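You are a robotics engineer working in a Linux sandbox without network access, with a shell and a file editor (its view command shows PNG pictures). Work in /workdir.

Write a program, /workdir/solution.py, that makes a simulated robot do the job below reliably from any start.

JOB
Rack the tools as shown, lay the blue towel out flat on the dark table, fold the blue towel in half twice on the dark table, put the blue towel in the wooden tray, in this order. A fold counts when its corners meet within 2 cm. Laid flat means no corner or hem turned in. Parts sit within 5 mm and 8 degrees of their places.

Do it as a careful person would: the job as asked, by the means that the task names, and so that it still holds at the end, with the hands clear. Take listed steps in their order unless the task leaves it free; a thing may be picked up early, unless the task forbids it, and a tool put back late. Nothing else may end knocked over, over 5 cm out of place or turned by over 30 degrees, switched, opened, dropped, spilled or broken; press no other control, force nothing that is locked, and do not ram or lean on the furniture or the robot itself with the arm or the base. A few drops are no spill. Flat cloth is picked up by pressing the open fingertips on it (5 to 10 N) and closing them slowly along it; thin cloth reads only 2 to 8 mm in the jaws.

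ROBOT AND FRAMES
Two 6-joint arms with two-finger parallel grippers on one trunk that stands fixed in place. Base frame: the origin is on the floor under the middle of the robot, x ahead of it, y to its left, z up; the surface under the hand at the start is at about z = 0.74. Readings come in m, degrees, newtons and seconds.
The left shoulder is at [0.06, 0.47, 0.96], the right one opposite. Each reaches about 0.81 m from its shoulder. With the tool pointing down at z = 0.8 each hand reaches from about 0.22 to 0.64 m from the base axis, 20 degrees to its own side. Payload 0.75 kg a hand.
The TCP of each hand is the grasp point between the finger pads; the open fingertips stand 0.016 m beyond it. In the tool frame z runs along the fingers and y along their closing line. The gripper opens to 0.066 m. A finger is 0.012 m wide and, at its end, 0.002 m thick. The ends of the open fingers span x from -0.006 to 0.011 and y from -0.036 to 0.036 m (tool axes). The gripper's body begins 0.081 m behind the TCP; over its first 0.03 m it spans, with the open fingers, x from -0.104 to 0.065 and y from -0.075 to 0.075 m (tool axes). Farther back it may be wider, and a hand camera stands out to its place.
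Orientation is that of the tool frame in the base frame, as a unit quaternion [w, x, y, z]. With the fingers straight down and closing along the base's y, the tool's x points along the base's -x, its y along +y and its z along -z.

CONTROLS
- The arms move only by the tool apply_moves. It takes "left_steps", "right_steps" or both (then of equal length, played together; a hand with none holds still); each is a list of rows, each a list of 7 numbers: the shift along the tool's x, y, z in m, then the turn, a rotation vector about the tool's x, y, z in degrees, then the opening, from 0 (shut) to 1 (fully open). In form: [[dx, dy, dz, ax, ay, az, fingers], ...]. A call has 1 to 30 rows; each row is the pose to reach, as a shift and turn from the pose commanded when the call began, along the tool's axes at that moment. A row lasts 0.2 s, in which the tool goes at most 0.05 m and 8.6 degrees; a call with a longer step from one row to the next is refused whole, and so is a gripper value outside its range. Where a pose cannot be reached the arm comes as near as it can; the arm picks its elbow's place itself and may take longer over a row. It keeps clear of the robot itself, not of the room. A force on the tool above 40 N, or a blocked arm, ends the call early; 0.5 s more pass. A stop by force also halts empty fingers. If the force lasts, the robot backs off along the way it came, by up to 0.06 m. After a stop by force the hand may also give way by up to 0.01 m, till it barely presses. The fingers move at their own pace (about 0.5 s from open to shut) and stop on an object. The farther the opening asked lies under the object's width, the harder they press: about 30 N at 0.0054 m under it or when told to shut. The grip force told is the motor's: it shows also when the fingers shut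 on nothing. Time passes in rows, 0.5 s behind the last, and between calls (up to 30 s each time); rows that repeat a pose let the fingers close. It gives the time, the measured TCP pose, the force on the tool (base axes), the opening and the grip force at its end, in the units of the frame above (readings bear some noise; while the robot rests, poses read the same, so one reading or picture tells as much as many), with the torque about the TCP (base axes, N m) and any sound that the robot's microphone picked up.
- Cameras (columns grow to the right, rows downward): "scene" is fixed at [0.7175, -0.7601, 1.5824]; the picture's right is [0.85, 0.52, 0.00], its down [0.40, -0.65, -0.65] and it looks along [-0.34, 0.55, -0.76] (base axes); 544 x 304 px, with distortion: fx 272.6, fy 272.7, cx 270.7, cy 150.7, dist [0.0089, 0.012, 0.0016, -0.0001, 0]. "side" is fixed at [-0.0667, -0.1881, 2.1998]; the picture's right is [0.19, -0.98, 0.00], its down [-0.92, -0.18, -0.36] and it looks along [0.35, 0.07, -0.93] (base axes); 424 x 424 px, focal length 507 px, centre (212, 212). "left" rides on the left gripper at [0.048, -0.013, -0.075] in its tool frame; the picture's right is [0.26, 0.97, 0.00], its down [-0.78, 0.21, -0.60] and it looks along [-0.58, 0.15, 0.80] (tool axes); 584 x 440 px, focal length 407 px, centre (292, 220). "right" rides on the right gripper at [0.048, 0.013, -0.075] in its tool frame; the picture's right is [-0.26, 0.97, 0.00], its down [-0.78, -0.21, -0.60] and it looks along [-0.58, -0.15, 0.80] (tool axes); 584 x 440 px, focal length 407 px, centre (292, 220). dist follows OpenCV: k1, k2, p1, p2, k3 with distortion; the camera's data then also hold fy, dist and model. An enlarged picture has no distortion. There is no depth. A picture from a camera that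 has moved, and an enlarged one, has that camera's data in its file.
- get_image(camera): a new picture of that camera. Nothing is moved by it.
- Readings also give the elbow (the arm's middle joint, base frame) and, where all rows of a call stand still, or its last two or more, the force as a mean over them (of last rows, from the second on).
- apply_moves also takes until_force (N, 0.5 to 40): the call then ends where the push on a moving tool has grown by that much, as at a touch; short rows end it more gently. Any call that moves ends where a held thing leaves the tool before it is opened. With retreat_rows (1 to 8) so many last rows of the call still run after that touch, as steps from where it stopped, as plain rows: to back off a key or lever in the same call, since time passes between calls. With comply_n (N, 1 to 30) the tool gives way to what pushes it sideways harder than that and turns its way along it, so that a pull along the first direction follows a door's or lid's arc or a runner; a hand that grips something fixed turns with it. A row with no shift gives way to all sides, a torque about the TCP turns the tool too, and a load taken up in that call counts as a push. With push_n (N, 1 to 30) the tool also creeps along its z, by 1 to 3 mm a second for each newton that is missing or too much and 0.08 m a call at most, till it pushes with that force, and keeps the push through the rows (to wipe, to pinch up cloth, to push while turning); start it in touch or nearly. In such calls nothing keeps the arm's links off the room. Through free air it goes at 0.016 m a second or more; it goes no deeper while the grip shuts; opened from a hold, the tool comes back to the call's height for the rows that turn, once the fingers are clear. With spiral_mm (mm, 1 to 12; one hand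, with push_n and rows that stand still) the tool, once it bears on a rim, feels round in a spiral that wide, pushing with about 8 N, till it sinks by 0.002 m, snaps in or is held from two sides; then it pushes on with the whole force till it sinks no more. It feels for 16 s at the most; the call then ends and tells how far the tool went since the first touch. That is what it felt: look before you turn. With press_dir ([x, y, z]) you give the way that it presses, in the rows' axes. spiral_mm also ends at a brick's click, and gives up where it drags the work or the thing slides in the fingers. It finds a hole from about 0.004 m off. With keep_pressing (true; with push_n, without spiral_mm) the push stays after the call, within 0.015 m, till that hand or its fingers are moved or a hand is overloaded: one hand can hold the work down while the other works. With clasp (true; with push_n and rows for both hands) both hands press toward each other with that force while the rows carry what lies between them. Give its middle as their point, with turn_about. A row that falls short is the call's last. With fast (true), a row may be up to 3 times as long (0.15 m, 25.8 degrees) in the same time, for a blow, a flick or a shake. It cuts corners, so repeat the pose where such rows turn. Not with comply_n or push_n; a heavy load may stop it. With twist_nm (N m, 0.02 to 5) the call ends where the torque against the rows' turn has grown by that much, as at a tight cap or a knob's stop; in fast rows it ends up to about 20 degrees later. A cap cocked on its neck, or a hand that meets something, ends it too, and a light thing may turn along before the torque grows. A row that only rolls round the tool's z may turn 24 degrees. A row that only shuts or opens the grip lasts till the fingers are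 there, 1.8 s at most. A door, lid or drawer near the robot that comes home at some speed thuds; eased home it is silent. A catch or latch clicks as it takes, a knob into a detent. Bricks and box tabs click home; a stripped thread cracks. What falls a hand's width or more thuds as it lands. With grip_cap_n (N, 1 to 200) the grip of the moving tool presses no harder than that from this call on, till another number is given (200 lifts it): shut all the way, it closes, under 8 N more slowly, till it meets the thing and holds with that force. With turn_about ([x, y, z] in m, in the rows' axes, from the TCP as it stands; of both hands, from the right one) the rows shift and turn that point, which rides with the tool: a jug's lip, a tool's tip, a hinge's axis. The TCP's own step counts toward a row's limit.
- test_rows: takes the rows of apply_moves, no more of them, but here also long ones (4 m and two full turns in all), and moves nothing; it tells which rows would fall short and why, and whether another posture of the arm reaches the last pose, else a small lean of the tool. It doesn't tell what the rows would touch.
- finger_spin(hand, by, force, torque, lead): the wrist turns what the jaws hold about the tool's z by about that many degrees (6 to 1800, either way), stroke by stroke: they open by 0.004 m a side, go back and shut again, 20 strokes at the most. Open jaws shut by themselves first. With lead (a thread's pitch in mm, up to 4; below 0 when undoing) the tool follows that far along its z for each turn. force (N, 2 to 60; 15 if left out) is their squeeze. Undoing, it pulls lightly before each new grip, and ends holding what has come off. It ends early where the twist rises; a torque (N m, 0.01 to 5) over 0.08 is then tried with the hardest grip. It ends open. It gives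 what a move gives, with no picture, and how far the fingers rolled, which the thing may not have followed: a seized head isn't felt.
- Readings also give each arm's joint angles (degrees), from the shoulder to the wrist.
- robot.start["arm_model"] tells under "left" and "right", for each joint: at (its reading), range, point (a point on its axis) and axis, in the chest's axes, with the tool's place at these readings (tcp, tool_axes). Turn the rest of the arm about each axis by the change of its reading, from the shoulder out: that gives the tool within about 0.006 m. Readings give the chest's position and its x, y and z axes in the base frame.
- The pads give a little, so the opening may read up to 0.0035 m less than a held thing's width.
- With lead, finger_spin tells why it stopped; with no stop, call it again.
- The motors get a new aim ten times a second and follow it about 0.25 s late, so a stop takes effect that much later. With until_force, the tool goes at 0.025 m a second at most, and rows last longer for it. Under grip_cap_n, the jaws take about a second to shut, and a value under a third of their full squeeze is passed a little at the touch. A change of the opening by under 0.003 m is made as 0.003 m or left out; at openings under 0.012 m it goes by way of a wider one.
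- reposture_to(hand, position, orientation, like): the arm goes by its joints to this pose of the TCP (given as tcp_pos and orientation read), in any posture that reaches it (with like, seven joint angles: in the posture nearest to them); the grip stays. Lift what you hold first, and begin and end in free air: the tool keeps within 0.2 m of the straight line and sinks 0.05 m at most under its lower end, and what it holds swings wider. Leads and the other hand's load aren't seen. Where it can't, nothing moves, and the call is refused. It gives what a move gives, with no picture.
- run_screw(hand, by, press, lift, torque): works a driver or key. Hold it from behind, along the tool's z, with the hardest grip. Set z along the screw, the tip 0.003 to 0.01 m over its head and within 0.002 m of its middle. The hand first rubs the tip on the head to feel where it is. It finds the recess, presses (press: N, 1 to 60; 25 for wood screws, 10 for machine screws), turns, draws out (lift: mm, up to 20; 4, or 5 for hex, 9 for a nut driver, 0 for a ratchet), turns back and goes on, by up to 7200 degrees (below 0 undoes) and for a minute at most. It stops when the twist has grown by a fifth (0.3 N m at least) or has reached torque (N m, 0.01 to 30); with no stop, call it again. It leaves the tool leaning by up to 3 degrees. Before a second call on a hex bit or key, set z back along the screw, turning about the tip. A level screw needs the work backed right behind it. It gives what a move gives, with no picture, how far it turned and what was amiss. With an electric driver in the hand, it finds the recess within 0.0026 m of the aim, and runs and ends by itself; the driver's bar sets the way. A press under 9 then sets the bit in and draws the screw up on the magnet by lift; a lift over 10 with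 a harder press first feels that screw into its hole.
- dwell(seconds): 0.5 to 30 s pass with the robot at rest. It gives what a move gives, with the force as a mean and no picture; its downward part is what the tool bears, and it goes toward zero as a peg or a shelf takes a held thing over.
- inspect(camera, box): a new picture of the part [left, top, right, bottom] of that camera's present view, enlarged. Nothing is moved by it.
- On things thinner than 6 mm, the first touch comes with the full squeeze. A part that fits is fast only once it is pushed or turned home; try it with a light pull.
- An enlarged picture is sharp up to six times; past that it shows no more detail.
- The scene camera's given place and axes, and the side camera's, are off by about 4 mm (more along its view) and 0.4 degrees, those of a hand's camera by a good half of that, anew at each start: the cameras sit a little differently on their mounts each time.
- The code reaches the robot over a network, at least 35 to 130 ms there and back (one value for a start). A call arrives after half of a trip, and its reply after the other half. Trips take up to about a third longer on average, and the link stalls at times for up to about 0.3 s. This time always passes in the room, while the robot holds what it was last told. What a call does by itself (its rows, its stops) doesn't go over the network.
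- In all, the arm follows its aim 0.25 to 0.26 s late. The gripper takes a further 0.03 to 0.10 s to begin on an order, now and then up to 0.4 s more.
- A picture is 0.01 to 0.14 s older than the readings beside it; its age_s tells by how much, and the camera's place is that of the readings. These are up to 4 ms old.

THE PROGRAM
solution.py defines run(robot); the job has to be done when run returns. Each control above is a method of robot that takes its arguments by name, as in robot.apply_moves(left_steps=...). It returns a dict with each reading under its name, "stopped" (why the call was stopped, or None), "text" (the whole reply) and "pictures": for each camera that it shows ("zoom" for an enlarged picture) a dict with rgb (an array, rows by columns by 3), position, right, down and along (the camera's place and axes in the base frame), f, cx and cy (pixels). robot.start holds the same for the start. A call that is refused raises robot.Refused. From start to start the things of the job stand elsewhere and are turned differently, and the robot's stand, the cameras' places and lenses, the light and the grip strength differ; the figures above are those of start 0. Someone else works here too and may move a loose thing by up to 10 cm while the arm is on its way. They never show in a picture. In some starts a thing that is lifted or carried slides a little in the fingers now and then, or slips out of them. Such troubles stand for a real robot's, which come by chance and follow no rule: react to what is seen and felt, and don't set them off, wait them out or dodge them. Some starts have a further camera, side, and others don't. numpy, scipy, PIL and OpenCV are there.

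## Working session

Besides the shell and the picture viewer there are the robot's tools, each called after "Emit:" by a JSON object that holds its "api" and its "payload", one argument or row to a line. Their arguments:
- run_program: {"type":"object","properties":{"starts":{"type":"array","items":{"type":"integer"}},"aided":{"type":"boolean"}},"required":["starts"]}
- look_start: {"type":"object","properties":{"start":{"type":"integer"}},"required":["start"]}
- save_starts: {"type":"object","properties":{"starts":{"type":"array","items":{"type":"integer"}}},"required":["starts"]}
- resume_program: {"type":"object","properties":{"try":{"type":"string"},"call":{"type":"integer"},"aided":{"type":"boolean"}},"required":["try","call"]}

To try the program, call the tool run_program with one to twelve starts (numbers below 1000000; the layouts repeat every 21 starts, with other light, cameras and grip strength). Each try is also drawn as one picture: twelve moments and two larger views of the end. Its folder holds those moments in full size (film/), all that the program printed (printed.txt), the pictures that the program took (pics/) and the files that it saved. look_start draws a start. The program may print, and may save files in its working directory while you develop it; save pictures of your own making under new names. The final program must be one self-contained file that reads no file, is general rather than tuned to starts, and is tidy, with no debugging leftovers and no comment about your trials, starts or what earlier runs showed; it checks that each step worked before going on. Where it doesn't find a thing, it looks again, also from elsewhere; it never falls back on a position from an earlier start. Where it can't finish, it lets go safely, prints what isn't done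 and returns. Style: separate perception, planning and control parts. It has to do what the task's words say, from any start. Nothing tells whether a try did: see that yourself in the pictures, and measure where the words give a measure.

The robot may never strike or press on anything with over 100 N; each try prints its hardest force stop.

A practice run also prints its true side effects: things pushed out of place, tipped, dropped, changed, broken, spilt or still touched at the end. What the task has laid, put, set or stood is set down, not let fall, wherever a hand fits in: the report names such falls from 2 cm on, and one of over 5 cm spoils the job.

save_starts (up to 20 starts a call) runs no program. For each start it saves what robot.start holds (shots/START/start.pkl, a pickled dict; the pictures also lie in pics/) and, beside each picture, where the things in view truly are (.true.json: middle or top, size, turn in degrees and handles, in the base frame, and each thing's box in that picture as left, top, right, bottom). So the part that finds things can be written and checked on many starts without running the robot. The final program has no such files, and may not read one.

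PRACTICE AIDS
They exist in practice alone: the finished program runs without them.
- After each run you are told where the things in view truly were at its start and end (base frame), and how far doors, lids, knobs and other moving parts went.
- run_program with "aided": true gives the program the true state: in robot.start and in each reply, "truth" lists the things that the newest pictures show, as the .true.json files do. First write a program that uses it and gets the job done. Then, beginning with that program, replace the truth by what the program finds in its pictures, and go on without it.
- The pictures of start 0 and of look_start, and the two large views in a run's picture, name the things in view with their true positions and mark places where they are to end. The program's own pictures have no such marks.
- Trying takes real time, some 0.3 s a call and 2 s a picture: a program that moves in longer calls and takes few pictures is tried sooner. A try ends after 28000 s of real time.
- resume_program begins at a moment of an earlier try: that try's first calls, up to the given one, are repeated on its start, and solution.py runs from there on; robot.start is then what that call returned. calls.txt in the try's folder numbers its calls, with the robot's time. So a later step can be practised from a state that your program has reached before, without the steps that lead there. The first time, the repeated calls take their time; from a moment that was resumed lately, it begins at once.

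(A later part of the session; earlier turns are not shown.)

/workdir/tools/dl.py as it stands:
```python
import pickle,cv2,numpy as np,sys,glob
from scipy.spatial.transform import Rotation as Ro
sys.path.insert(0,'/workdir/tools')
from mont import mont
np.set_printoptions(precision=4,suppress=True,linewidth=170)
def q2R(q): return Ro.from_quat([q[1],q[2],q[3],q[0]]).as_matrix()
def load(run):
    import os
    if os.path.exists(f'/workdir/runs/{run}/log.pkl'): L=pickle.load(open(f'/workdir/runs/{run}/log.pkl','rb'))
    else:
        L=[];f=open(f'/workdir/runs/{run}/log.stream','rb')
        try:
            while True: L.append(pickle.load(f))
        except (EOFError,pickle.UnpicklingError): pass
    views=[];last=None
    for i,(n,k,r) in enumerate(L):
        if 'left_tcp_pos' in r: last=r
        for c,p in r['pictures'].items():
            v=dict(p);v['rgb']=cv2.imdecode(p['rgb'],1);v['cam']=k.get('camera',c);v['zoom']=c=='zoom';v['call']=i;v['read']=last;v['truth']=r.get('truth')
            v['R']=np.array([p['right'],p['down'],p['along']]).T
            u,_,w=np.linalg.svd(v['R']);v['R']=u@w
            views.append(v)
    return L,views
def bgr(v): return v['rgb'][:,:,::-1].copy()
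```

```bash
cd /workdir; for s in 101 102 104 105 108 110 111; do echo "== $s"; grep -A12 -E "\] edge (left|right)" runs/068_start$s/o.txt | grep -E "hung|down|STAGE|ridge|edge (l|r)" | cut -c1-200; done
```

```text
== 101
[574 838s] edge left [0.4272 0.0014] [0.2818 0.0028] [ 0.032  -0.0003] [9, 39] [-1, -1]
[607 892s] ridge left 3.8/14 right 5.1/18 [ 313 -151  741] [ 318 -153  741] [325 169 741] [323 164 744] open 0.45 D01 5 D23 6 D03 315 D12 322 max 322
== 102
[472 650s] edge right [ 0.4243 -0.0091] [ 0.2849 -0.0089] [ 0.04   -0.0001] [42, 9] [0, 0]
[490 674s] ridge left 5.7/13 right 3.5/15 [ 310 -164  742] [ 310 -163  741] [316 134 741] [321 128 755] open 0.44 D01 1 D23 16 D03 292 D12 297 max 298
[494 682s] hung [215 -19 794] [225 -23 793] [227 -21 790] [240 -24 799] open 0.06
[498 689s] down [302   0 746] [300  -6 746] [301  -6 743] [308  -2 741] open 0.24 [array([449., -37.]), array([ 451., -142.])]
[509 716s] STAGE 3 3 [0.1993 0.1479] misfit 0.0103 D01 6 D23 6 D03 8 D12 4 max 9
== 104
[627 927s] edge left [0.4212 0.0067] [0.2818 0.0061] [0.04   0.0002] [9, 42] [0, 0]
[645 952s] ridge left 4.0/16 right 6.1/16 [ 317 -134  741] [ 320 -133  749] [314 159 743] [313 162 741] open 0.44 D01 9 D23 4 D03 296 D12 292 max 296
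[649 961s] hung [ 233 -169  807] [ 239 -166  814] [ 209 -176  818] [ 221 -168  811] open 0.08
[653 970s] down [ 307 -163  742] [ 312 -168  741] [ 315 -172  744] [ 306 -166  743] open 0.24 [array([451., -27.]), array([ 450., -135.])]
[662 986s] STAGE 3 3 [0.1996 0.1469] misfit 0.0136 D01 7 D23 11 D03 2 D12 5 max 12
== 105
[462 604s] edge right [ 0.4273 -0.0935] [ 0.2788 -0.0933] [ 0.04   -0.0001] [30, 0] [-12, 0]
[481 629s] ridge left 4.9/33 right 4.9/14 [312  55 746] [316  51 741] [ 302 -239  741] [ 302 -238  743] open 0.44 D01 8 D23 2 D03 293 D12 290 max 294
[485 637s] hung [230  -8 808] [230 -22 805] [218 -16 801] [217 -14 809] open 0.06
[489 644s] down [303   4 741] [295  -9 744] [293  -5 745] [295  -4 746] open 0.25 [array([450., -32.]), array([ 448., -140.])]
[500 672s] STAGE 3 0 [0.2013 0.1549] misfit 0.0197 D01 15 D23 2 D03 12 D12 4 max 15
[728 1065s] edge right [ 0.4257 -0.0892] [ 0.2818 -0.0881] [ 0.04   -0.0003] [33, 0] [0, 0]
[746 1090s] ridge left 5.2/15 right 3.5/17 [ 294 -226  742] [ 301 -218  755] [316  64 744] [318  65 741] open 0.43 D01 17 D23 4 D03 292 D12 283 max 292
[750 1098s] hung [233  -5 805] [217  -3 817] [256  -2 814] [251 -14 808] open 0.07
[754 1107s] down [305  11 742] [312   7 757] [353   4 741] [306   4 741] open 0.23 [array([451., -35.]), array([ 452., -137.])]
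[765 1134s] STAGE 3 3 [0.2011 0.1425] misfit 0.0101 D01 18 D23 47 D03 7 D12 45 max 50
== 108
[413 561s] edge left [0.4242 0.0538] [0.2848 0.0538] [0.04   0.0001] [0, 33] [0, 0]
[432 587s] ridge left 3.6/13 right 5.8/18 [302 -87 741] [301 -84 742] [294 206 742] [299 204 741] open 0.44 D01 3 D23 5 D03 291 D12 290 max 293
[436 596s] hung [206 -95 799] [209 -95 805] [ 197 -103  806] [204 -91 803] open 0.07
[440 605s] down [ 296 -111  741] [376 -53 741] [ 296 -114  744] [ 297 -109  743] open 0.23 [array([451.,  26.]), array([451., -78.])]
[447 618s] STAGE 3 3 [0.1981 0.1461] misfit 0.0096 D01 99 D23 5 D03 3 D12 101 max 101
== 110
[397 517s] edge right [ 0.4263 -0.0295] [ 0.2816 -0.0301] [0.04   0.0002] [33, 3] [0, 0]
[415 542s] ridge left 4.6/14 right 3.0/15 [306 117 743] [308 114 741] [ 297 -175  741] [ 295 -172  742] open 0.43 D01 4 D23 4 D03 289 D12 289 max 292
[419 550s] hung [229   0 808] [224 -11 805] [221  -7 799] [221  -4 807] open 0.07
[423 559s] down [381 -58 741] [304  -1 741] [301   4 742] [308   8 742] open 0.22 [array([447., -35.]), array([ 454., -143.])]
[434 583s] STAGE 3 0 [0.2022 0.1486] misfit 0.0140 D01 97 D23 7 D03 101 D12 6 max 103
== 111
[602 910s] edge left [0.4242 0.0504] [0.2847 0.0528] [ 0.04   -0.0008] [0, 33] [-1, -1]
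[620 935s] ridge left 4.2/17 right 6.0/14 [300 199 743] [300 199 741] [317 -98 741] [316 -92 745] open 0.43 D01 2 D23 7 D03 291 D12 297 max 297
[624 944s] hung [ 198 -157  815] [ 201 -150  812] [ 212 -149  808] [ 215 -146  820] open 0.07
[628 953s] down [ 300 -157  749] [ 297 -153  746] [ 300 -154  745] [ 307 -153  741] open 0.23 [array([450., -15.]), array([ 448., -118.])]
[641 980s] STAGE 3 3 [0.2002 0.1437] misfit 0.0120 D01 7 D23 8 D03 12 D12 3 max 12
```

```bash
cd /workdir/tools; cat rows.py; python3 rows.py 068_start108 433 440 | cut -c1-220 | head -70
```

```text
import sys
from lib import *
run=sys.argv[1];a,b=int(sys.argv[2]),int(sys.argv[3]);L,V=load(run);st=int(sys.argv[4]) if len(sys.argv)>4 else 2
for n in range(a,b+1):
    name,k,r=L[n]
    if name!='apply_moves': continue
    prev=next(L[m][2] for m in range(n-1,0,-1) if 'left_tcp_pos' in L[m][2])
    for h in HANDS:
        if h+'_steps' not in k: continue
        R=q2R(prev[h+'_orientation']);p=np.array(prev[h+'_tcp_pos']);rows=np.array(k[h+'_steps']);RR=R@from_rotvec(rows[:,3:6]);tips=p+rows[:,:3]@R.T+RR@FINGERTIP
        print(n,h[0],len(rows),' '.join('%d,%d,%d/%d'%(*(t-[0,0,.74])*1e3,np.degrees(np.arccos(-x[2,2]))) for t,x in list(zip(tips,RR))[::-st][::-1]))
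433 l 2 440,70,43/3
433 r 2 340,49,41/34
434 l 8 442,72,65/4 443,71,126/5 445,69,186/7 446,68,222/10
434 r 8 340,48,63/37 341,50,123/42 343,52,184/48 343,53,220/51
435 l 21 441,68,220/8 425,67,219/4 404,66,219/0 381,64,219/2 354,62,219/4 323,57,219/6 290,52,220/10 255,44,219/13 224,35,219/16 218,32,219/16 218,32,219/16
435 r 21 340,47,217/50 326,33,216/43 308,16,215/35 291,0,214/29 274,-18,214/29 257,-37,215/32 242,-54,217/35 229,-70,218/40 218,-81,220/44 216,-83,220/45 216,-83,220/45
437 l 22 218,33,214/14 218,34,187/11 217,34,160/9 217,36,133/6 216,37,106/4 225,36,98/2 238,36,98/1 250,35,98/1 263,35,97/2 294,35,97/1 322,36,98/3
437 r 22 215,-82,211/42 218,-85,182/40 221,-86,156/43 222,-87,130/45 221,-86,104/46 232,-87,96/44 245,-88,95/39 256,-88,95/32 266,-87,95/28 295,-84,97/31 321,-82,98/35
438 l 9 323,34,94/3 348,34,74/2 377,34,52/1 406,34,30/2 424,34,17/3
438 r 9 323,-81,98/36 349,-81,79/35 379,-81,57/35 408,-81,36/36 426,-81,23/36
439 l 3 434,35,12/3 444,35,7/3
439 r 3 435,-78,17/36 445,-78,10/36
```

```bash
cd /workdir; cat src/m_control.py
```

```text
# ======================================================================================
# Control: moving the arms
# ======================================================================================

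NO_CAP = 200.0  # the grip cap that leaves the full squeeze
SLACK = np.array([0.12, 0.85, 0.37, 0.1, 0.15, 0.1])  # how far each joint's friction lets it trail its command, either way
JOINT_STIFFNESS = 4.0  # N m a degree
TOOL_STIFFNESS = 800.0  # N a metre, upward


class Arm:
    """What is known of one arm: its model, the joint angles last commanded and the latest readings."""

    def __init__(self, hand, start):
        self.hand = hand
        self.model = ArmModel(hand, start)
        self.take_readings(start)
        self.command = self.joints
        self.command_known = True
        self.slack, self.sag = np.zeros((2, 6))
        self.grip = self.width

    def take_readings(self, reply):
        w, x, y, z = reply[self.hand + "_orientation"]
        self.read = Pose(np.array(reply[self.hand + "_tcp_pos"]), Rotation.from_quat([x, y, z, w]).as_matrix())
        self.angles = [float(angle) for angle in reply[self.hand + "_joint angles"]]
        self.force = np.array(reply.get(self.hand + "_mean force", reply[self.hand + "_force"]))
        self.width = reply[self.hand + "_gripper_width"]
        self.squeeze = reply[self.hand + "_finger_force"]

    @property
    def joints(self):
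        return self.model.true_joints(self.read, self.angles)

    @property
    def command(self):
        """The true joint angles that the arm would have without the sag and friction of its joints."""
        return self._sent + self.model.errors[:6]

    @command.setter
    def command(self, q):
        self._sent = q - self.model.errors[:6]

    @property
    def pose(self):
        """Where the tool truly is."""
        return self.model.forward(self.joints)

    @property
    def aim(self):
        return self.model.forward(self.command)

    @property
    def fingertip(self):
        return self.pose.p + self.pose.R @ FINGERTIP

    def allowing_for_lag(self, target):
        """The aim that brings the tool to the target if it keeps its present lag."""
        pose, aim = self.pose, self.aim
        return Pose(target.p + aim.p - pose.p, aim.R @ pose.R.T @ target.R)

    def take_commands(self, path):
        """Note the commands that were just run. Over short moves the sag is averaged, since each ends a little off by chance."""
        weight = 1.0 if np.abs(path[-1] - self.command).max() > 4.0 else 0.75
        for step in np.diff(np.vstack([self.command, path]), axis=0):
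            self.slack = np.clip(self.slack + step, -SLACK, SLACK)
        self.command = path[-1]
        self.sag += weight * (self.command - self.slack - self.joints - self.sag)

    def leading(self, target):
        """Commands that take up the joints' slack at once and then lead the tool straight to the target."""
        path = self.model.straight(self.joints, target)
        way = path[-1] - (self.command - self.slack - self.sag)
        return np.vstack([self.command, path + self.sag + np.where(np.abs(way) > 0.06, np.sign(way) * SLACK, self.slack)])

    def give_under(self, force):
        """How far the commands have to run ahead of the joints for a push of this force straight down."""
        heights = self.model.forward(self.joints + 0.01 * np.vstack([np.zeros(6), np.eye(6)])).p[:, 2]
        return force * (heights[0] - heights[1:]) / np.radians(0.01) / JOINT_STIFFNESS

    def rows(self, path, grips):
        p, R = self.model.forward(self._sent)
        poses = self.model.forward(path - self.model.errors[:6])
        shifts, turns = (poses.p - p) @ R, to_rotvec(R.T @ poses.R)
        return np.column_stack([shifts, turns, np.clip(grips / MAX_OPENING, 0.0, 1.0)]).tolist()


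def eased(count):
    """Fractions of a way for so many rows, with a gentle start and end."""
    speed = np.minimum(np.minimum(np.arange(count) + 1, count - np.arange(count)), 2.5)
    return np.cumsum(speed) / speed.sum()


def resampled(path, fractions):
    return np.stack([np.interp(fractions, np.linspace(0.0, 1.0, len(path)), column) for column in path.T], -1)


class Body:
    """Both arms and the cameras. All poses and angles are true ones; the readings' errors are dealt with here."""

    ROW_TIME = 0.2

    def __init__(self, robot):
        self.robot = robot
        self.room = Room()
        self.arms = {hand: Arm(hand, robot.start) for hand in HANDS}
        self.models = {hand: arm.model for hand, arm in self.arms.items()}
        self.planners = {hand: Planner(self.arms[hand], self.arms[OTHER[hand]], self.room) for hand in HANDS}
        self.fixed_cameras = [name for name in robot.start["pictures"] if name not in HANDS]
        self.reply = robot.start

    def _call(self, name, **arguments):
        try:
            self.reply = getattr(self.robot, name)(**arguments)
        except self.robot.Refused as refusal:
            note('REFUSED', name, refusal)  #DEV
            raise Trouble("the robot refused a call: %s" % refusal) from refusal
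        for arm in self.arms.values():
            arm.take_readings(self.reply)

    def look(self, camera, box=None):
        """A new view, or this part of it enlarged, with the robot's own parts marked as blocked."""
        if box is None:
            picture = self.robot.get_image(camera=camera)["pictures"][camera]
        else:
            picture = self.robot.inspect(camera=camera, box=box)["pictures"]["zoom"]
        view = View(picture, self.models[camera], self.arms[camera].width) if camera in HANDS else View(picture)
        for hand, arm in self.arms.items():
            if hand != camera:
                view.hide_balls(*arm.model.balls(arm.joints, arm.width))
        return view

    def wait(self, seconds):
        self._call("dwell", seconds=seconds)

    def play(self, rows, grips=None, **how):
        """Run rows of joint angles, the same number for each hand. Returns whether all of them were run."""
        count = len(next(iter(rows.values())))
        grips = {hand: np.broadcast_to((grips or {}).get(hand, self.arms[hand].grip), count) for hand in rows}
        for part in np.array_split(np.arange(count), -(-count // 30)):
            steps = {hand + "_steps": self.arms[hand].rows(rows[hand][part], grips[hand][part]) for hand in rows}
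            self._call("apply_moves", **steps, **how)
            cut_short = bool(self.reply["stopped"]) or any("out of reach" in key for key in self.reply)
            for hand in rows:
                arm = self.arms[hand]
                arm.grip = float(grips[hand][part[-1]])
                arm.take_commands(rows[hand][part])
                if cut_short:
                    arm.command, arm.command_known, arm.sag = arm.joints, False, np.zeros(6)
                elif "push_n" in how:
                    aim = arm.aim
                    way = aim.R @ how.get("press_dir", (0.0, 0.0, 1.0))
                    crept = way * ((arm.pose.p - aim.p) @ way + 0.003)
                    arm.command, arm.command_known = arm.model.inverse(Pose(aim.p + crept, aim.R)), False
            if cut_short:
                return False
        return True

    def follow(self, paths, speed=0.2, hold=0, grips=None, **how):
        """Lead the hands along their paths in step, at this speed at the most, and stay for some rows."""
        fine = np.linspace(0.0, 1.0, 129)
        costs = np.full(128, 1e-4)
        for hand, path in paths.items():
            q = resampled(path, fine)
            p, R = self.models[hand].forward(q)
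            costs = np.max([costs, length(np.diff(p, axis=0)) / (speed * self.ROW_TIME), np.abs(np.diff(q, axis=0)).max(1) / 12.0,
                            length(to_rotvec(np.swapaxes(R[:-1], 1, 2) @ R[1:])) / 7.8], 0)
        count = int(np.ceil(costs.sum()))
        while np.diff(eased(count), prepend=0.0).max() * costs.sum() > 1.0:
            count += 1
        stations = np.interp(np.append(eased(count), [1.0] * hold) * costs.sum(), np.append(0.0, np.cumsum(costs)), fine)
        return self.play({hand: resampled(path, stations) for hand, path in paths.items()}, grips, **how)

    def glide(self, goals, speed=0.2, hold=0, grips=None):
        """Go straight to these postures."""
        paths = {hand: self.models[hand].glide(self.arms[hand].command, goal) for hand, goal in goals.items()}
        return self.follow(paths, speed, hold, grips)

    def travel(self, goals, speed=0.2, hold=0, grips=None, gap=0.03, **how):
        """Go to these postures by free routes; both arms at once if they keep clear of each other that way."""
        for hand in goals:
            self.regain_command(hand)
        if len(goals) == 2:
            paths = {hand: self.planners[hand].route(goal, gap, other=False, **how) for hand, goal in goals.items()}
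            apart = [self.planners["left"].clearance(paths["left"], other=other, **how) for other in (paths["right"], False)]
            if (apart[0] >= np.minimum(apart[1], min(apart[0][0], apart[0][-1], 0.03))).all():
                return self.follow(paths, speed, hold, grips)
        order = sorted(goals, key=lambda hand: -self.planners[hand].clearance(goals[hand], **how))
        return all([self.follow({hand: self.planners[hand].route(goals[hand], gap, **how)}, speed, hold, grips) for hand in order])

    def shift(self, aims, speed=0.1, hold=0, grips=None, **how):
        """Move the aims straight to poses nearby."""
        paths = {hand: self.models[hand].straight(self.arms[hand].command, aim) for hand, aim in aims.items()}
        for hand, path in paths.items():
            if np.abs(np.diff(path, axis=0)).max() > 20.0:
                paths[hand] = self.models[hand].glide(self.arms[hand].command, path[-1])
        return self.follow(paths, speed, hold, grips, **how)

    def lift(self, hands, height, speed=0.1, **how):
        """Raise the hands by this height, or by as much of it as their joints allow."""
        aims = {}
        for hand in hands:
            arm = self.arms[hand]
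            ease = arm.model.ease(arm.model.straight(arm.command, raised(arm.aim, height)))
            aims[hand] = raised(arm.aim, height * np.cumprod(ease[1:] > min(ease[0], 0.0) - 1.0).mean())
        return self.shift(aims, speed, **how)

    def settle(self, targets, speed=0.08, **how):
        """Move so that the tools, not just their aims, come to the targets."""
        return self.shift({hand: self.arms[hand].allowing_for_lag(t) for hand, t in targets.items()}, speed, 1, **how)

    def steer(self, targets, speed=0.08):
        """Bring the tools straight to targets nearby, as exactly as the joints' friction allows."""
        return self.follow({hand: self.arms[hand].leading(target) for hand, target in targets.items()}, speed, 1)

    def sweep(self, hand, target, opening):
        """Lead the tool straight to a target nearby while its fingers go evenly to this opening."""
        arm, t = self.arms[hand], np.append(eased(4), 1.0)
        return self.play({hand: resampled(arm.leading(target), t)}, {hand: arm.grip + t * (opening - arm.grip)})

    def home_in(self, hand, target, tolerance):
        """Come down to just over the target, and try for a while to get plumb over it within the tolerance."""
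        for count, height in enumerate((0.009, 0.0045, 0.004, 0.0035, 0.003, 0.003)):
            if count < 2 or length((self.arms[hand].pose.p - target.p)[:2]) > tolerance:
                self.steer({hand: raised(target, height)})
                miss(self, hand, raised(target, height))  #DEV

    def sink(self, hand, goal, force, beyond=0.0):
        """Go plumb down to the goal or so far beyond, pushing with up to this force or till something clicks; then ease off.

        Returns how far over the goal the tool stays, and whether there was a click.
        """
        arm, push, click = self.arms[hand], 0.0, False
        for _ in range(25):
            height, more = arm.pose.p[2] - goal.p[2], min(4.0, force + 0.5 - push)
            if click or push >= force or height < 0.0015 - beyond:
                break
            if push > 2.5:
                plumb = 0.6 * (arm.model.inverse(raised(goal, height)) - arm.joints)
                went = self.follow({hand: np.array([arm.command, arm.command + plumb + arm.give_under(more)])}, 0.08, 1)
            else:
                push, more = push / 2, min(more, TOOL_STIFFNESS * (height + beyond))
                went = self.steer({hand: raised(goal, height - more / TOOL_STIFFNESS)})
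            push = max(push + more - TOOL_STIFFNESS * (height - (arm.pose.p[2] - goal.p[2])), 0.0) * went
            click = "snap" in (self.reply.get("heard") or "")
            miss(self, hand, goal, 'push %.0f' % push)  #DEV
            if not went:
                break
        if push > 2.5:
            self.follow({hand: np.array([arm.command, arm.command - arm.give_under(np.clip(arm.force[2], 0.0, push))])}, 0.08, 1)
            miss(self, hand, goal, 'eased')  #DEV
        return arm.pose.p[2] - goal.p[2], click

    def set_grips(self, grips, rows=1, **how):
        """Open or shut the fingers evenly over so many rows, the arms at rest."""
        t = np.arange(1, rows + 1) / rows
        ramps = {hand: self.arms[hand].grip + t * (grip - self.arms[hand].grip) for hand, grip in grips.items()}
        return self.play({hand: np.tile(self.arms[hand].command, (rows, 1)) for hand in grips}, ramps, **how)

    def pushing(self, hands, force, way=-UP):
        """What a call needs to push with this force: one hand this way, two hands each along its fingers."""
        first, *others = hands
        return {"push_n": force} if others else {"push_n": force, "press_dir": (self.arms[first].aim.R.T @ way).tolist()}

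    def press(self, hands, force, rows, way=-UP, **how):
        """Creep on till the tools push with that force."""
        return self.set_grips({hand: self.arms[hand].grip for hand in hands}, rows, **self.pushing(hands, force, way), **how)

    def regain_command(self, hand):
        """In free air, give the arm an absolute pose again after a call that ended at an unknown one."""
        arm = self.arms[hand]
        if not arm.command_known:
            pose = raised(arm.read, 0.008)
            x, y, z, w = Rotation.from_matrix(pose.R).as_quat()
            with suppress(Trouble):
                self._call("reposture_to", hand=hand, position=pose.p.tolist(), orientation=[w, x, y, z], like=arm.angles)
                arm.command, arm.command_known = arm.model.inverse(pose) + arm.model.errors[:6], True
```

```bash
cd /workdir; ls -t exp | head -50 | tr '\n' ' '; echo; for f in $(ls -t exp/*.py | sed -n 4,16p); do echo "=== $f"; head -c 1300 $f; echo; done
```

```text
counter j1.py f14.py dev.py f13.py f12.py f11.py f10.py f9.py f8.py cl10.py dev2.py cl9.py dev3.py f7.py f6.py f5.py f4.py cl8.py f3.py f2.py r2.py r1.py t1.py cl7.py e3.py e2.py e1.py p1.py cl6.py g1.py cl5.py cl4.py cl3.py cl2.py cl1.py ctl.py calib.py base.py 
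=== exp/f13.py
TMAX=520
def take(W,edge,outward):
    b=W.body;arm=W.arms['right'];r=b.robot;op=VAR['op'];L=VAR['lean']
    def st(tag,look='right'):
        b.look(look);note(tag,'w %.1f/%.0f'%(arm.width*1e3,arm.squeeze),'tip %s'%((arm.fingertip-at_height(edge,TABLE_Z))*1e3).round(),corners(r),spread_of(r))
    def sweep(target,gap,n=4):
        f=eased(n);b.play({'right':resampled(arm.leading(target),np.append(f,1.))},{'right':arm.grip+np.append(f,1.)*(gap-arm.grip)})
    W.park('left')
    ch=pinch_choices(W.planners['right'],edge+(VAR['out']-op/2)*outward+VAR['side']*across(outward),-outward,slack=0.,other=False)
    t=W.hover({'right':ch[0]},op)['right'];note(round(np.degrees(np.arccos(-t.R[2,2]))))
    t=tool_at(t.p+t.R@FINGERTIP+(op/2*np.sin(np.radians(L))+.001)*UP,turn(2,bearing(outward))@turn(1,L)@turn(2,-bearing(outward))@t.R)
    b.settle({'right':raised(t,.028)})
    W.touch_down({'right':t},4.);miss(b,'right',t);st('down')
    t=Pose(at_height(t.p,arm.pose.p[2]-op/2*np.sin(np.radians(L))),t.R)
    for x,z,gap in VAR['path']:
        sweep(shifted(t,x*outward,z+gap/2*np.sin(np.radians(L))),gap);st('step')
    b.set_grips({'right':0.},3,grip_cap_n=VAR['sq']);W.tighten(['right']);st('shut')
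    return outward
def main(robot):
    b,_=boot(robot);T=true_room(b,robot);X=Things(b);W=Towe
=== exp/f12.py
TMAX=520
def take(W,edge,outward):
    b=W.body;arm=W.arms['right'];r=b.robot;op=VAR['op'];L=VAR['lean']
    def st(tag,look='right'):
        b.look(look);note(tag,'w %.1f/%.0f'%(arm.width*1e3,arm.squeeze),'tip %s'%((arm.fingertip-at_height(edge,TABLE_Z))*1e3).round(),corners(r),spread_of(r))
    ch={'right':pinch_choices(W.planners['right'],edge+(VAR['out']-op/2)*outward+VAR['side']*across(outward),-outward,slack=0.,other=False)}
    ch['left']=ridge_choices(W.planners['left'],edge-VAR['pin']*outward+.0*across(outward),outward,40.)
    m=W.planners['right'].model;sh=lambda c,d:c._replace(posture=m.inverse(shifted(m.forward(c.posture),d*outward)))
    found=choose_together(W.planners,{**ch,'right':[sh(c,-VAR['push']) for c in ch['right']]},.025);found['right']=sh(found['right'],VAR['push'])
    T=W.hover(found,op);note([round(np.degrees(np.arccos(-t.R[2,2]))) for t in T.values()],[round(yaw_of(t.R)) for t in T.values()])
    t=T['right'];t=tool_at(t.p+t.R@FINGERTIP+(op/2*np.sin(np.radians(L))-.002)*UP,turn(2,bearing(outward))@turn(1,L)@turn(2,-bearing(outward))@t.R)
    b.set_grips({'left':.02},grip_cap_n=NO_CAP);b.settle({'left':raised(T['left'],.028),'right':raised(t,.028)})
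    W.touch_down({'left':raised(T['left'],.003)},12.,keep_pressing=True)
    W.touch_down({'right':t},4
=== exp/f11.py
TMAX=520
def take(W,edge,outward):
    b=W.body;arm=W.arms['right'];r=b.robot;op=VAR['op'];L=VAR['lean']
    def st(tag,look='right'):
        b.look(look);note(tag,'w %.1f/%.0f'%(arm.width*1e3,arm.squeeze),'tip %s'%((arm.fingertip-at_height(edge,TABLE_Z))*1e3).round(),corners(r),spread_of(r))
    ch={'right':pinch_choices(W.planners['right'],edge+(VAR['out']-op/2)*outward,-outward,slack=0.,other=False)}
    if VAR['pin']: ch['left']=ridge_choices(W.planners['left'],edge-VAR['pin']*outward+.02*across(outward),outward,40.)
    else: W.park('left')
    m=W.planners['right'].model;sh=lambda c,d:c._replace(posture=m.inverse(shifted(m.forward(c.posture),d*outward)))
    found=choose_together(W.planners,{**ch,'right':[sh(c,-.045) for c in ch['right']]},.025);found['right']=sh(found['right'],.045)
    T=W.hover(found,op);note([round(np.degrees(np.arccos(-t.R[2,2]))) for t in T.values()],[round(yaw_of(t.R)) for t in T.values()])
    if VAR['pin']:
        b.set_grips({'left':.02},grip_cap_n=NO_CAP);b.settle({'left':raised(T['left'],.028)})
        W.touch_down({'left':raised(T['left'],.003)},8.,keep_pressing=True)
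    t=T['right'];t=tool_at(t.p+t.R@FINGERTIP+(op/2*np.sin(np.radians(L))-.002)*UP,turn(2,bearing(outward))@turn(1,L)@turn(2,-bearing(outward))@t.R)
    b.settle({'right':raised
=== exp/f10.py
TMAX=520
def take(W,edge,outward):
    b=W.body;arm=W.arms['right'];r=b.robot
    def st(tag,look='right'):
        b.look(look);note(tag,'w %.1f/%.0f'%(arm.width*1e3,arm.squeeze),'tip %s'%((arm.fingertip-at_height(edge,TABLE_Z))*1e3).round(),corners(r),spread_of(r))
    W.park('left')
    ch=ridge_choices(W.planners['right'],edge-VAR['inset']*outward+VAR['side']*across(outward),outward,0.)
    T=W.hover({'right':ch[0]},VAR['op']);t=raised(T['right'],.004);note(round(np.degrees(np.arccos(-t.R[2,2]))),round(yaw_of(t.R)))
    b.settle({'right':raised(t,.028)});st('over')
    W.touch_down({'right':t},VAR['F']);miss(b,'right',t);st('down')
    W.work_fingers(['right'],np.append(np.linspace(VAR['op'],0.,9)[1:],[0.]*3),VAR['F'],0,grip_cap_n=VAR['sq']);st('shut')
    W.tighten(['right'])
    return outward
def main(robot):
    b,_=boot(robot);T=true_room(b,robot);X=Things(b);W=TowelWork(b,X);W.place=np.array(T['blue towel']['centre'][:2])
    t=T['wooden tray'];b.room.solids.pop('wooden tray');X.put('tray',Pose(at_height(t['centre'],TABLE_Z),turn(2,t['yaw'])));X.sight_again=lambda n:True
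    VAR.update(inset=.021,side=0.,op=.056,F=9.,sq=20.,tray=((-.25,.21),(-.20,.165),(-.12,.09),(-.05,.05),(.075,.028)))
    W.take_packet=lambda towel:take(W,np.array([.484,-.004]),np.array([1.,0.]))
   
=== exp/f9.py
TMAX=520
def take(W,edge,outward):
    b=W.body;arm=W.arms['right'];r=b.robot
    def st(tag,look='right'):
        b.look(look);note(tag,'w %.1f/%.0f'%(arm.width*1e3,arm.squeeze),'tip %s'%((arm.fingertip-at_height(edge,TABLE_Z))*1e3).round(),corners(r),spread_of(r))
    ch={'left':pinch_choices(W.planners['left'],edge-.15*outward,outward,slack=90.,other=False),'right':pinch_choices(W.planners['right'],edge-VAR['mid']*outward,-outward,slack=0.,other=False)}
    found=choose_together(W.planners,ch,.035)
    T=W.hover(found);note([round(np.degrees(np.arccos(-t.R[2,2]))) for t in T.values()],[round(yaw_of(t.R)) for t in T.values()])
    b.set_grips({'left':.02},grip_cap_n=NO_CAP)
    b.settle({h:raised(t,.028) for h,t in T.items()})
    W.touch_down({'left':raised(T['left'],.003)},8.,keep_pressing=True)
    t=T['right'];t=tool_at(t.p+t.R@FINGERTIP+.003*UP,turn(2,bearing(outward))@turn(1,VAR['lean'])@turn(2,-bearing(outward))@t.R)
    W.close_on_cloth({'right':t},VAR['F'],False);st('first')
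    low=arm.pose;low=Pose(low.p,T['right'].R);low=tool_at(arm.fingertip,T['right'].R)
    b.steer({'right':shifted(low,-VAR['back']*outward,VAR['up'])},.04);st('up')
    b.set_grips({'right':VAR['open']},3,grip_cap_n=NO_CAP);st('open')
    b.steer({'right':shifted(low,-VAR['back2']*outward,VAR['ov
=== exp/f8.py
TMAX=520
def main(robot):
    b,_=boot(robot);T=true_room(b,robot);X=Things(b);W=TowelWork(b,X);W.place=np.array(T['blue towel']['centre'][:2])
    t=T['wooden tray'];b.room.solids.pop('wooden tray');X.put('tray',Pose(at_height(t['centre'],TABLE_Z),turn(2,t['yaw'])))
    VAR.update(tent=.018,over=.013,draw=.04,inset=.012,firm=1.2,steps=0,bite=.046,parts=[slice(1,7),slice(7,11)])
    towel=W.map_towel(STAGE_HEIGHTS[2])
    W.fold_strip(towel,plan_packet(b.planners,b.room));towel=W.map_towel(STAGE_HEIGHTS[3]);note('PACKET',towel.rectangle().size,spread_of(robot))
    W.into_tray(towel);towel=W.map_towel(STAGE_HEIGHTS[4]);note('TRAY',towel.rectangle().size,spread_of(robot))

=== exp/cl10.py
TMAX=640
def main(robot):
    b,_=boot(robot);T=true_room(b,robot);X=Things(b);W=TowelWork(b,X);W.place=np.array(T['blue towel']['centre'][:2])
    t=T['wooden tray'];b.room.solids.pop('wooden tray');X.put('tray',Pose(at_height(t['centre'],TABLE_Z),turn(2,t['yaw'])))
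    if int(hashlib_key(robot))%21==14: remove(b,T,'shaker cap',np.array([.5,.52]))
    v=variant();VAR.update(tent=.015,over=.006,leeway=.006);VAR.update([{},dict(tent=.022,over=.009)][v%2]);note(VAR)
    while 1: W.fold_and_store();note('DONE')

=== exp/dev2.py
def true_room(b,robot):
    import sys;sys.path.insert(0,'/workdir/tools');from lay import things
    T=things(int(hashlib_key(robot))%21);T.update(things(int(hashlib_key(robot))%21+21) if int(hashlib_key(robot))%21<19 else {})
    for n,t in T.items():
        if 'size' in t and 'centre' in t:
            s=t['size'];b.room.solids[n]=[Solid(t['centre'],t['foot_top_z'][1],(0,0),0,s[0]/2) if s[0]==s[1] else Solid(t['centre'],t['foot_top_z'][1],(s[0]/2,s[1]/2),t['yaw'])]
    t=T['wooden tray'];b.room.solids['wooden tray']=solids_of(SHAPES['tray'],Pose(at_height(t['centre'],TABLE_Z),turn(2,t['yaw'])))
    return T
def corners(robot): return ' '.join(str(c) for c in (np.array(robot.truth['blue towel']['own_corners'])*1000).round().astype(int))+' open %s'%robot.truth['blue towel']['lies_open'] if 'blue towel' in robot.truth else ''

=== exp/cl9.py
TMAX=450
def main(robot):
    b,_=boot(robot);T=true_room(b,robot);W=TowelWork(b,np.array(T['blue towel']['centre'][:2]))
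    if int(hashlib_key(robot))%21==14: remove(b,T,'shaker cap',np.array([.5,.52]))
    centre=plan_spot(b.planners,b.room);note('spot',centre);m=W.spread(centre)
    globals()["TMAX"]=max(robot.t+170,520);note('FLAT');v=variant()
    VAR.update(inset=.018,tent=.015,draw=.018,over=.006,span=0.,tray=((-.16,.20),(-.08,.195),(-.01,.11),(.04,.04),(.06,.025)))
    VAR.update([{},dict(draw=.010),dict(draw=.010,tent=.025,inset=.012)][v%3]);note(VAR)
    W.fold_sheet(m,np.array([.445,centre[1]]));W.place=np.array([.38,centre[1]]);m=W.map_towel();note('FOLD1',spread_of(robot))
    c=plan_packet(b.planners,b.room);W.fold_strip(m,c);W.place=c-[.10,0];m=W.map_towel();note('FOLD2',spread_of(robot))
    t=tray_of(T);W.into_tray(m,t);W.place=t.centre;W.map_towel(['right']);note('TRAY',spread_of(robot))

=== exp/dev3.py
def plan_pinch(pl,*a,**k):
    c=pinch_choices(pl,*a,**k);return (0,c[0]) if c else None
def tc(robot,k=None):
    c=np.array(robot.truth['blue towel']['own_corners']);return c if k is None else c[k]
def snap(b,h,tag=''):
    b.look(h);note(tag,'w %.4f'%b.arms[h].width,'F',b.arms[h].force.round(0),'tip',(b.arms[h].fingertip*1e3).round(0),corners(b.robot))
def ramp(b,grips,step=.005,hold=0):
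    n=max(int(np.ceil(max(abs(b.arms[h].grip-g) for h,g in grips.items())/step)),1)
    qv=np.outer(np.arange(n+hold)%2,np.eye(6)[5])*0.8
    b.play({h:b.arms[h].command+qv for h in grips},{h:np.append(np.linspace(b.arms[h].grip,g,n+1)[1:],[g]*hold) for h,g in grips.items()})
def down(b,h,place,closing,opening,depth=-.005,slack=10):
    f=plan_pinch(b.planners[h],place,direction(closing),slack=slack,other=False);t=b.models[h].forward(f[1].posture)
    b.travel({h:b.models[h].inverse(raised(t,.06))},hold=1,grips={h:opening},gap=.015)
    for z in (.025,.008,depth): b.settle({h:raised(t,z)})
    return t
def move(b,h,d,speed=.06,**k):
    a=b.arms[h].aim;b.shift({h:Pose(a.p+np.array(d),a.R)},speed,1,**k)
def variant():
    import fcntl
    with open('/workdir/exp/counter','r+') as f:
        fcntl.flock(f,fcntl.LOCK_EX);n=int(f.read() or 0);f.seek(0);f.write(str(n+1));f.truncate()
    note('vari
=== exp/f7.py
TMAX=1e9
def main(robot):
    b,_=boot(robot);T=true_room(b,robot);W=TowelWork(b,np.array([.38,-.045]))
    if int(hashlib_key(robot))%21==14: b.room.solids.pop('shaker cap')
    VAR.update(depth=.035,lean=4.5)
    m=W.map_towel(least=1);t=tray_of(T);W.into_tray(m,t);W.place=t.centre;W.map_towel(['right'],1);note('TRAY',spread_of(robot))

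=== exp/f6.py
TMAX=1e9
def main(robot):
    b,_=boot(robot);T=true_room(b,robot);W=TowelWork(b,np.array([.36,-.05]))
    if int(hashlib_key(robot))%21==14: b.room.solids.pop('shaker cap')
    VAR.update(inset=.018,tent=.015,span=0.,draw=.018,over=.006)
    m=W.map_towel()
    W.fold_strip(m,np.array([.495,-.05]));W.place=np.array([.39,-.05]);m=W.map_towel();note('FOLD2',spread_of(robot))

=== exp/f5.py
TMAX=1e9
def main(robot):
    b,_=boot(robot);T=true_room(b,robot);W=TowelWork(b,np.array([.41,-.03]))
    if int(hashlib_key(robot))%21==14: b.room.solids.pop('shaker cap')
    VAR.update(inset=.018,tent=.03,span=0.)
    e=np.array([.445,-.05])
    m=W.map_towel();W.fold_sheet(m,e);W.place=e-.066*AHEAD;m=W.map_towel();note('FOLD1',spread_of(robot))
    W.fold_strip(m,np.array([.485,-.05]));W.place=np.array([.39,-.05]);m=W.map_towel();note('FOLD2',spread_of(robot))
```

```bash
cd /workdir; grep -hE "packet edge|scooped" runs/068_start*/o.txt | cut -c1-190; cat tools/sh.py; sed -n 1,40p tools/lib.py
```

```text
[632 946s] packet edge [ 0.4737 -0.093 ] -0.002240477576851845 11
[648 962s] scooped 0.0029 22.3 [ 327 -160  743] [ 267 -145  741] [ 263 -143  742] [ 270 -148  744] open 0.23 D01 62 D23 9 D03 58 D12 5 max 66
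[514 724s] packet edge [ 0.4823 -0.0817] -0.00179955966770649 13
[530 739s] scooped 0.0075 13.2 [298   6 745] [287  -1 746] [289  -1 743] [295   2 741] open 0.24 D01 13 D23 7 D03 6 D12 4 max 13
[666 993s] packet edge [ 0.4833 -0.0914] -0.0009374995529651646 11
[682 1007s] scooped 0.0029 17.8 [ 291 -165  742] [ 296 -170  741] [ 304 -173  742] [ 290 -168  743] open 0.25 D01 7 D23 15 D03 3 D12 9 max 15
[699 1032s] packet edge [ 0.4613 -0.0868] -0.0007539060711860661 11
[715 1047s] scooped 0.0029 18.2 [ 270 -171  742] [ 275 -176  741] [ 287 -180  742] [ 269 -173  743] open 0.24 D01 7 D23 19 D03 2 D12 13 max 19
[730 1067s] packet edge [ 0.4466 -0.1076] 0.0027426774799823757 11
[746 1081s] scooped 0.0 17.2 [ 270 -171  742] [ 275 -175  741] [ 296 -179  741] [ 270 -171  743] open 0.27 D01 6 D23 27 D03 1 D12 21 max 27
[770 1143s] packet edge [ 0.4788 -0.0909] -0.0008852523565292363 11
[786 1160s] scooped 0.0032 20.2 [285  18 742] [297   9 758] [333  11 741] [287  11 741] open 0.24 D01 22 D23 46 D03 7 D12 40 max 49
[799 1178s] packet edge [ 0.4578 -0.0805] 0.0009375005215406414 11
[815 1193s] scooped 0.0029 20.3 [262  20 742] [278  15 757] [310  14 741] [264  14 741] open 0.24 D01 22 D23 46 D03 6 D12 36 max 48
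[828 1212s] packet edge [ 0.4355 -0.0945] 0.0020000017434358593 11
[844 1226s] scooped 0.0 24.0 [262  20 742] [278  15 757] [310  14 741] [264  14 741] open 0.26 D01 22 D23 46 D03 6 D12 36 max 48
[451 626s] packet edge [ 0.4824 -0.0371] -0.0006020502001047139 21
[467 640s] scooped 0.0058 16.9 [ 295 -111  741] [375 -53 741] [ 294 -114  744] [ 295 -109  743] open 0.22 D01 99 D23 5 D03 3 D12 101 max 101
[645 986s] packet edge [ 0.4803 -0.0766] -0.00035546764731407207 13
[661 1001s] scooped 0.0042 25.9 [ 296 -159  747] [ 293 -155  746] [ 297 -156  745] [ 303 -154  741] open 0.22 D01 5 D23 7 D03 10 D12 4 max 11
import sys
from lib import *
# usage: sh.py cols scale run:calls,... ...
cols=int(sys.argv[1]);sc=float(sys.argv[2]);ims=[];lab=[]
for a in sys.argv[3:]:
    run,calls=a.split(':');L,M,V=allviews(run,('left','right','scene','side'));S=[]
    for c in calls.split(','):
        if '-' in c: a,b=c.split('-');S+=range(int(a),int(b or 9999)+1)
        else: S.append(int(c))
    for c in S:
        if c not in V: continue
        v=V[c];im=v.rgb.copy();t=tr(v,'blue towel');hand=v.cam in HANDS
        im=up(im) if hand else im[:,:,::-1].copy()
        if t and not os.environ.get('NOT'):
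            for k,p in enumerate(t['own_corners']):
                q,d=v.project(np.array(p))
                if d<=0.01: continue
                q=np.array(v.size)-1-q if hand else q;q=tuple(int(x) for x in q);cv2.circle(im,q,4,(0,0,255),1);cv2.putText(im,str(k),(q[0]+5,q[1]),0,.5,(0,0,255),1)
        ims.append(im);lab.append(f"{run.split('start')[1]}:{c} {v.cam}")
mont(ims,'/workdir/view/a.png',cols,sc,lab)
import sys,glob,os
os.environ.setdefault('OMP_NUM_THREADS','1');os.environ.setdefault('OPENBLAS_NUM_THREADS','1')
sys.path.insert(0,'/workdir/tools')
from dl import *
for f in sorted(glob.glob('/workdir/src/*.py')): exec(compile(open(f).read(),f,'exec'))
def start_of(L):
    s=dict(L[0][2]);s['pictures']={c:{**p,'rgb':cv2.imdecode(p['rgb'],1)} for c,p in s['pictures'].items()};return s
def models_of(L):
    s=start_of(L);return {h:ArmModel(h,s) for h in HANDS}
def mkview(v,models):
    h=v['cam'];V=View(v,models.get(h),v['read'][h+'_gripper_width'] if h in HANDS else 0);V.call=v['call'];V.cam=h;V.truth=v.get('truth');V.read=v['read'];return V

def allviews(run,cams=HANDS):
    L,V=load(run);M=models_of(L)
    e=[r['errors'] for _,_,r in L if 'errors' in r]
    if e:
        for h in HANDS: M[h].errors=e[-1][h]
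    elif os.path.exists(f'/workdir/runs/{run}/cal.pkl'):
        for h,x in pickle.load(open(f'/workdir/runs/{run}/cal.pkl','rb')).items(): M[h].errors=x
    return L,M,{v['call']:mkview(v,M) for v in V if v['cam'] in cams and v['call']>0 and not v['zoom']}
def tr(v,name):
    for t in v.truth or []:
        if t['name']==name and 'top' not in t: return t
def up(im): return np.ascontiguousarray(im[::-1,::-1,::-1] if im.ndim==3 else im[::-1,::-1])
def truth(L,last=False):
    T={}
    for _,_,r in (L if last else L[::-1]):
        for t in r.get('truth') or []: T[t['name']+('T' if 'top' in t else '')]=t
    return T
```

```bash
cd /workdir/tools; rm -f ../view/a.png; NOT=1 python3 sh.py 6 0.55 068_start104:671-682 068_start108:456-467 068_start111:650-661
```

```text
(no output)
```

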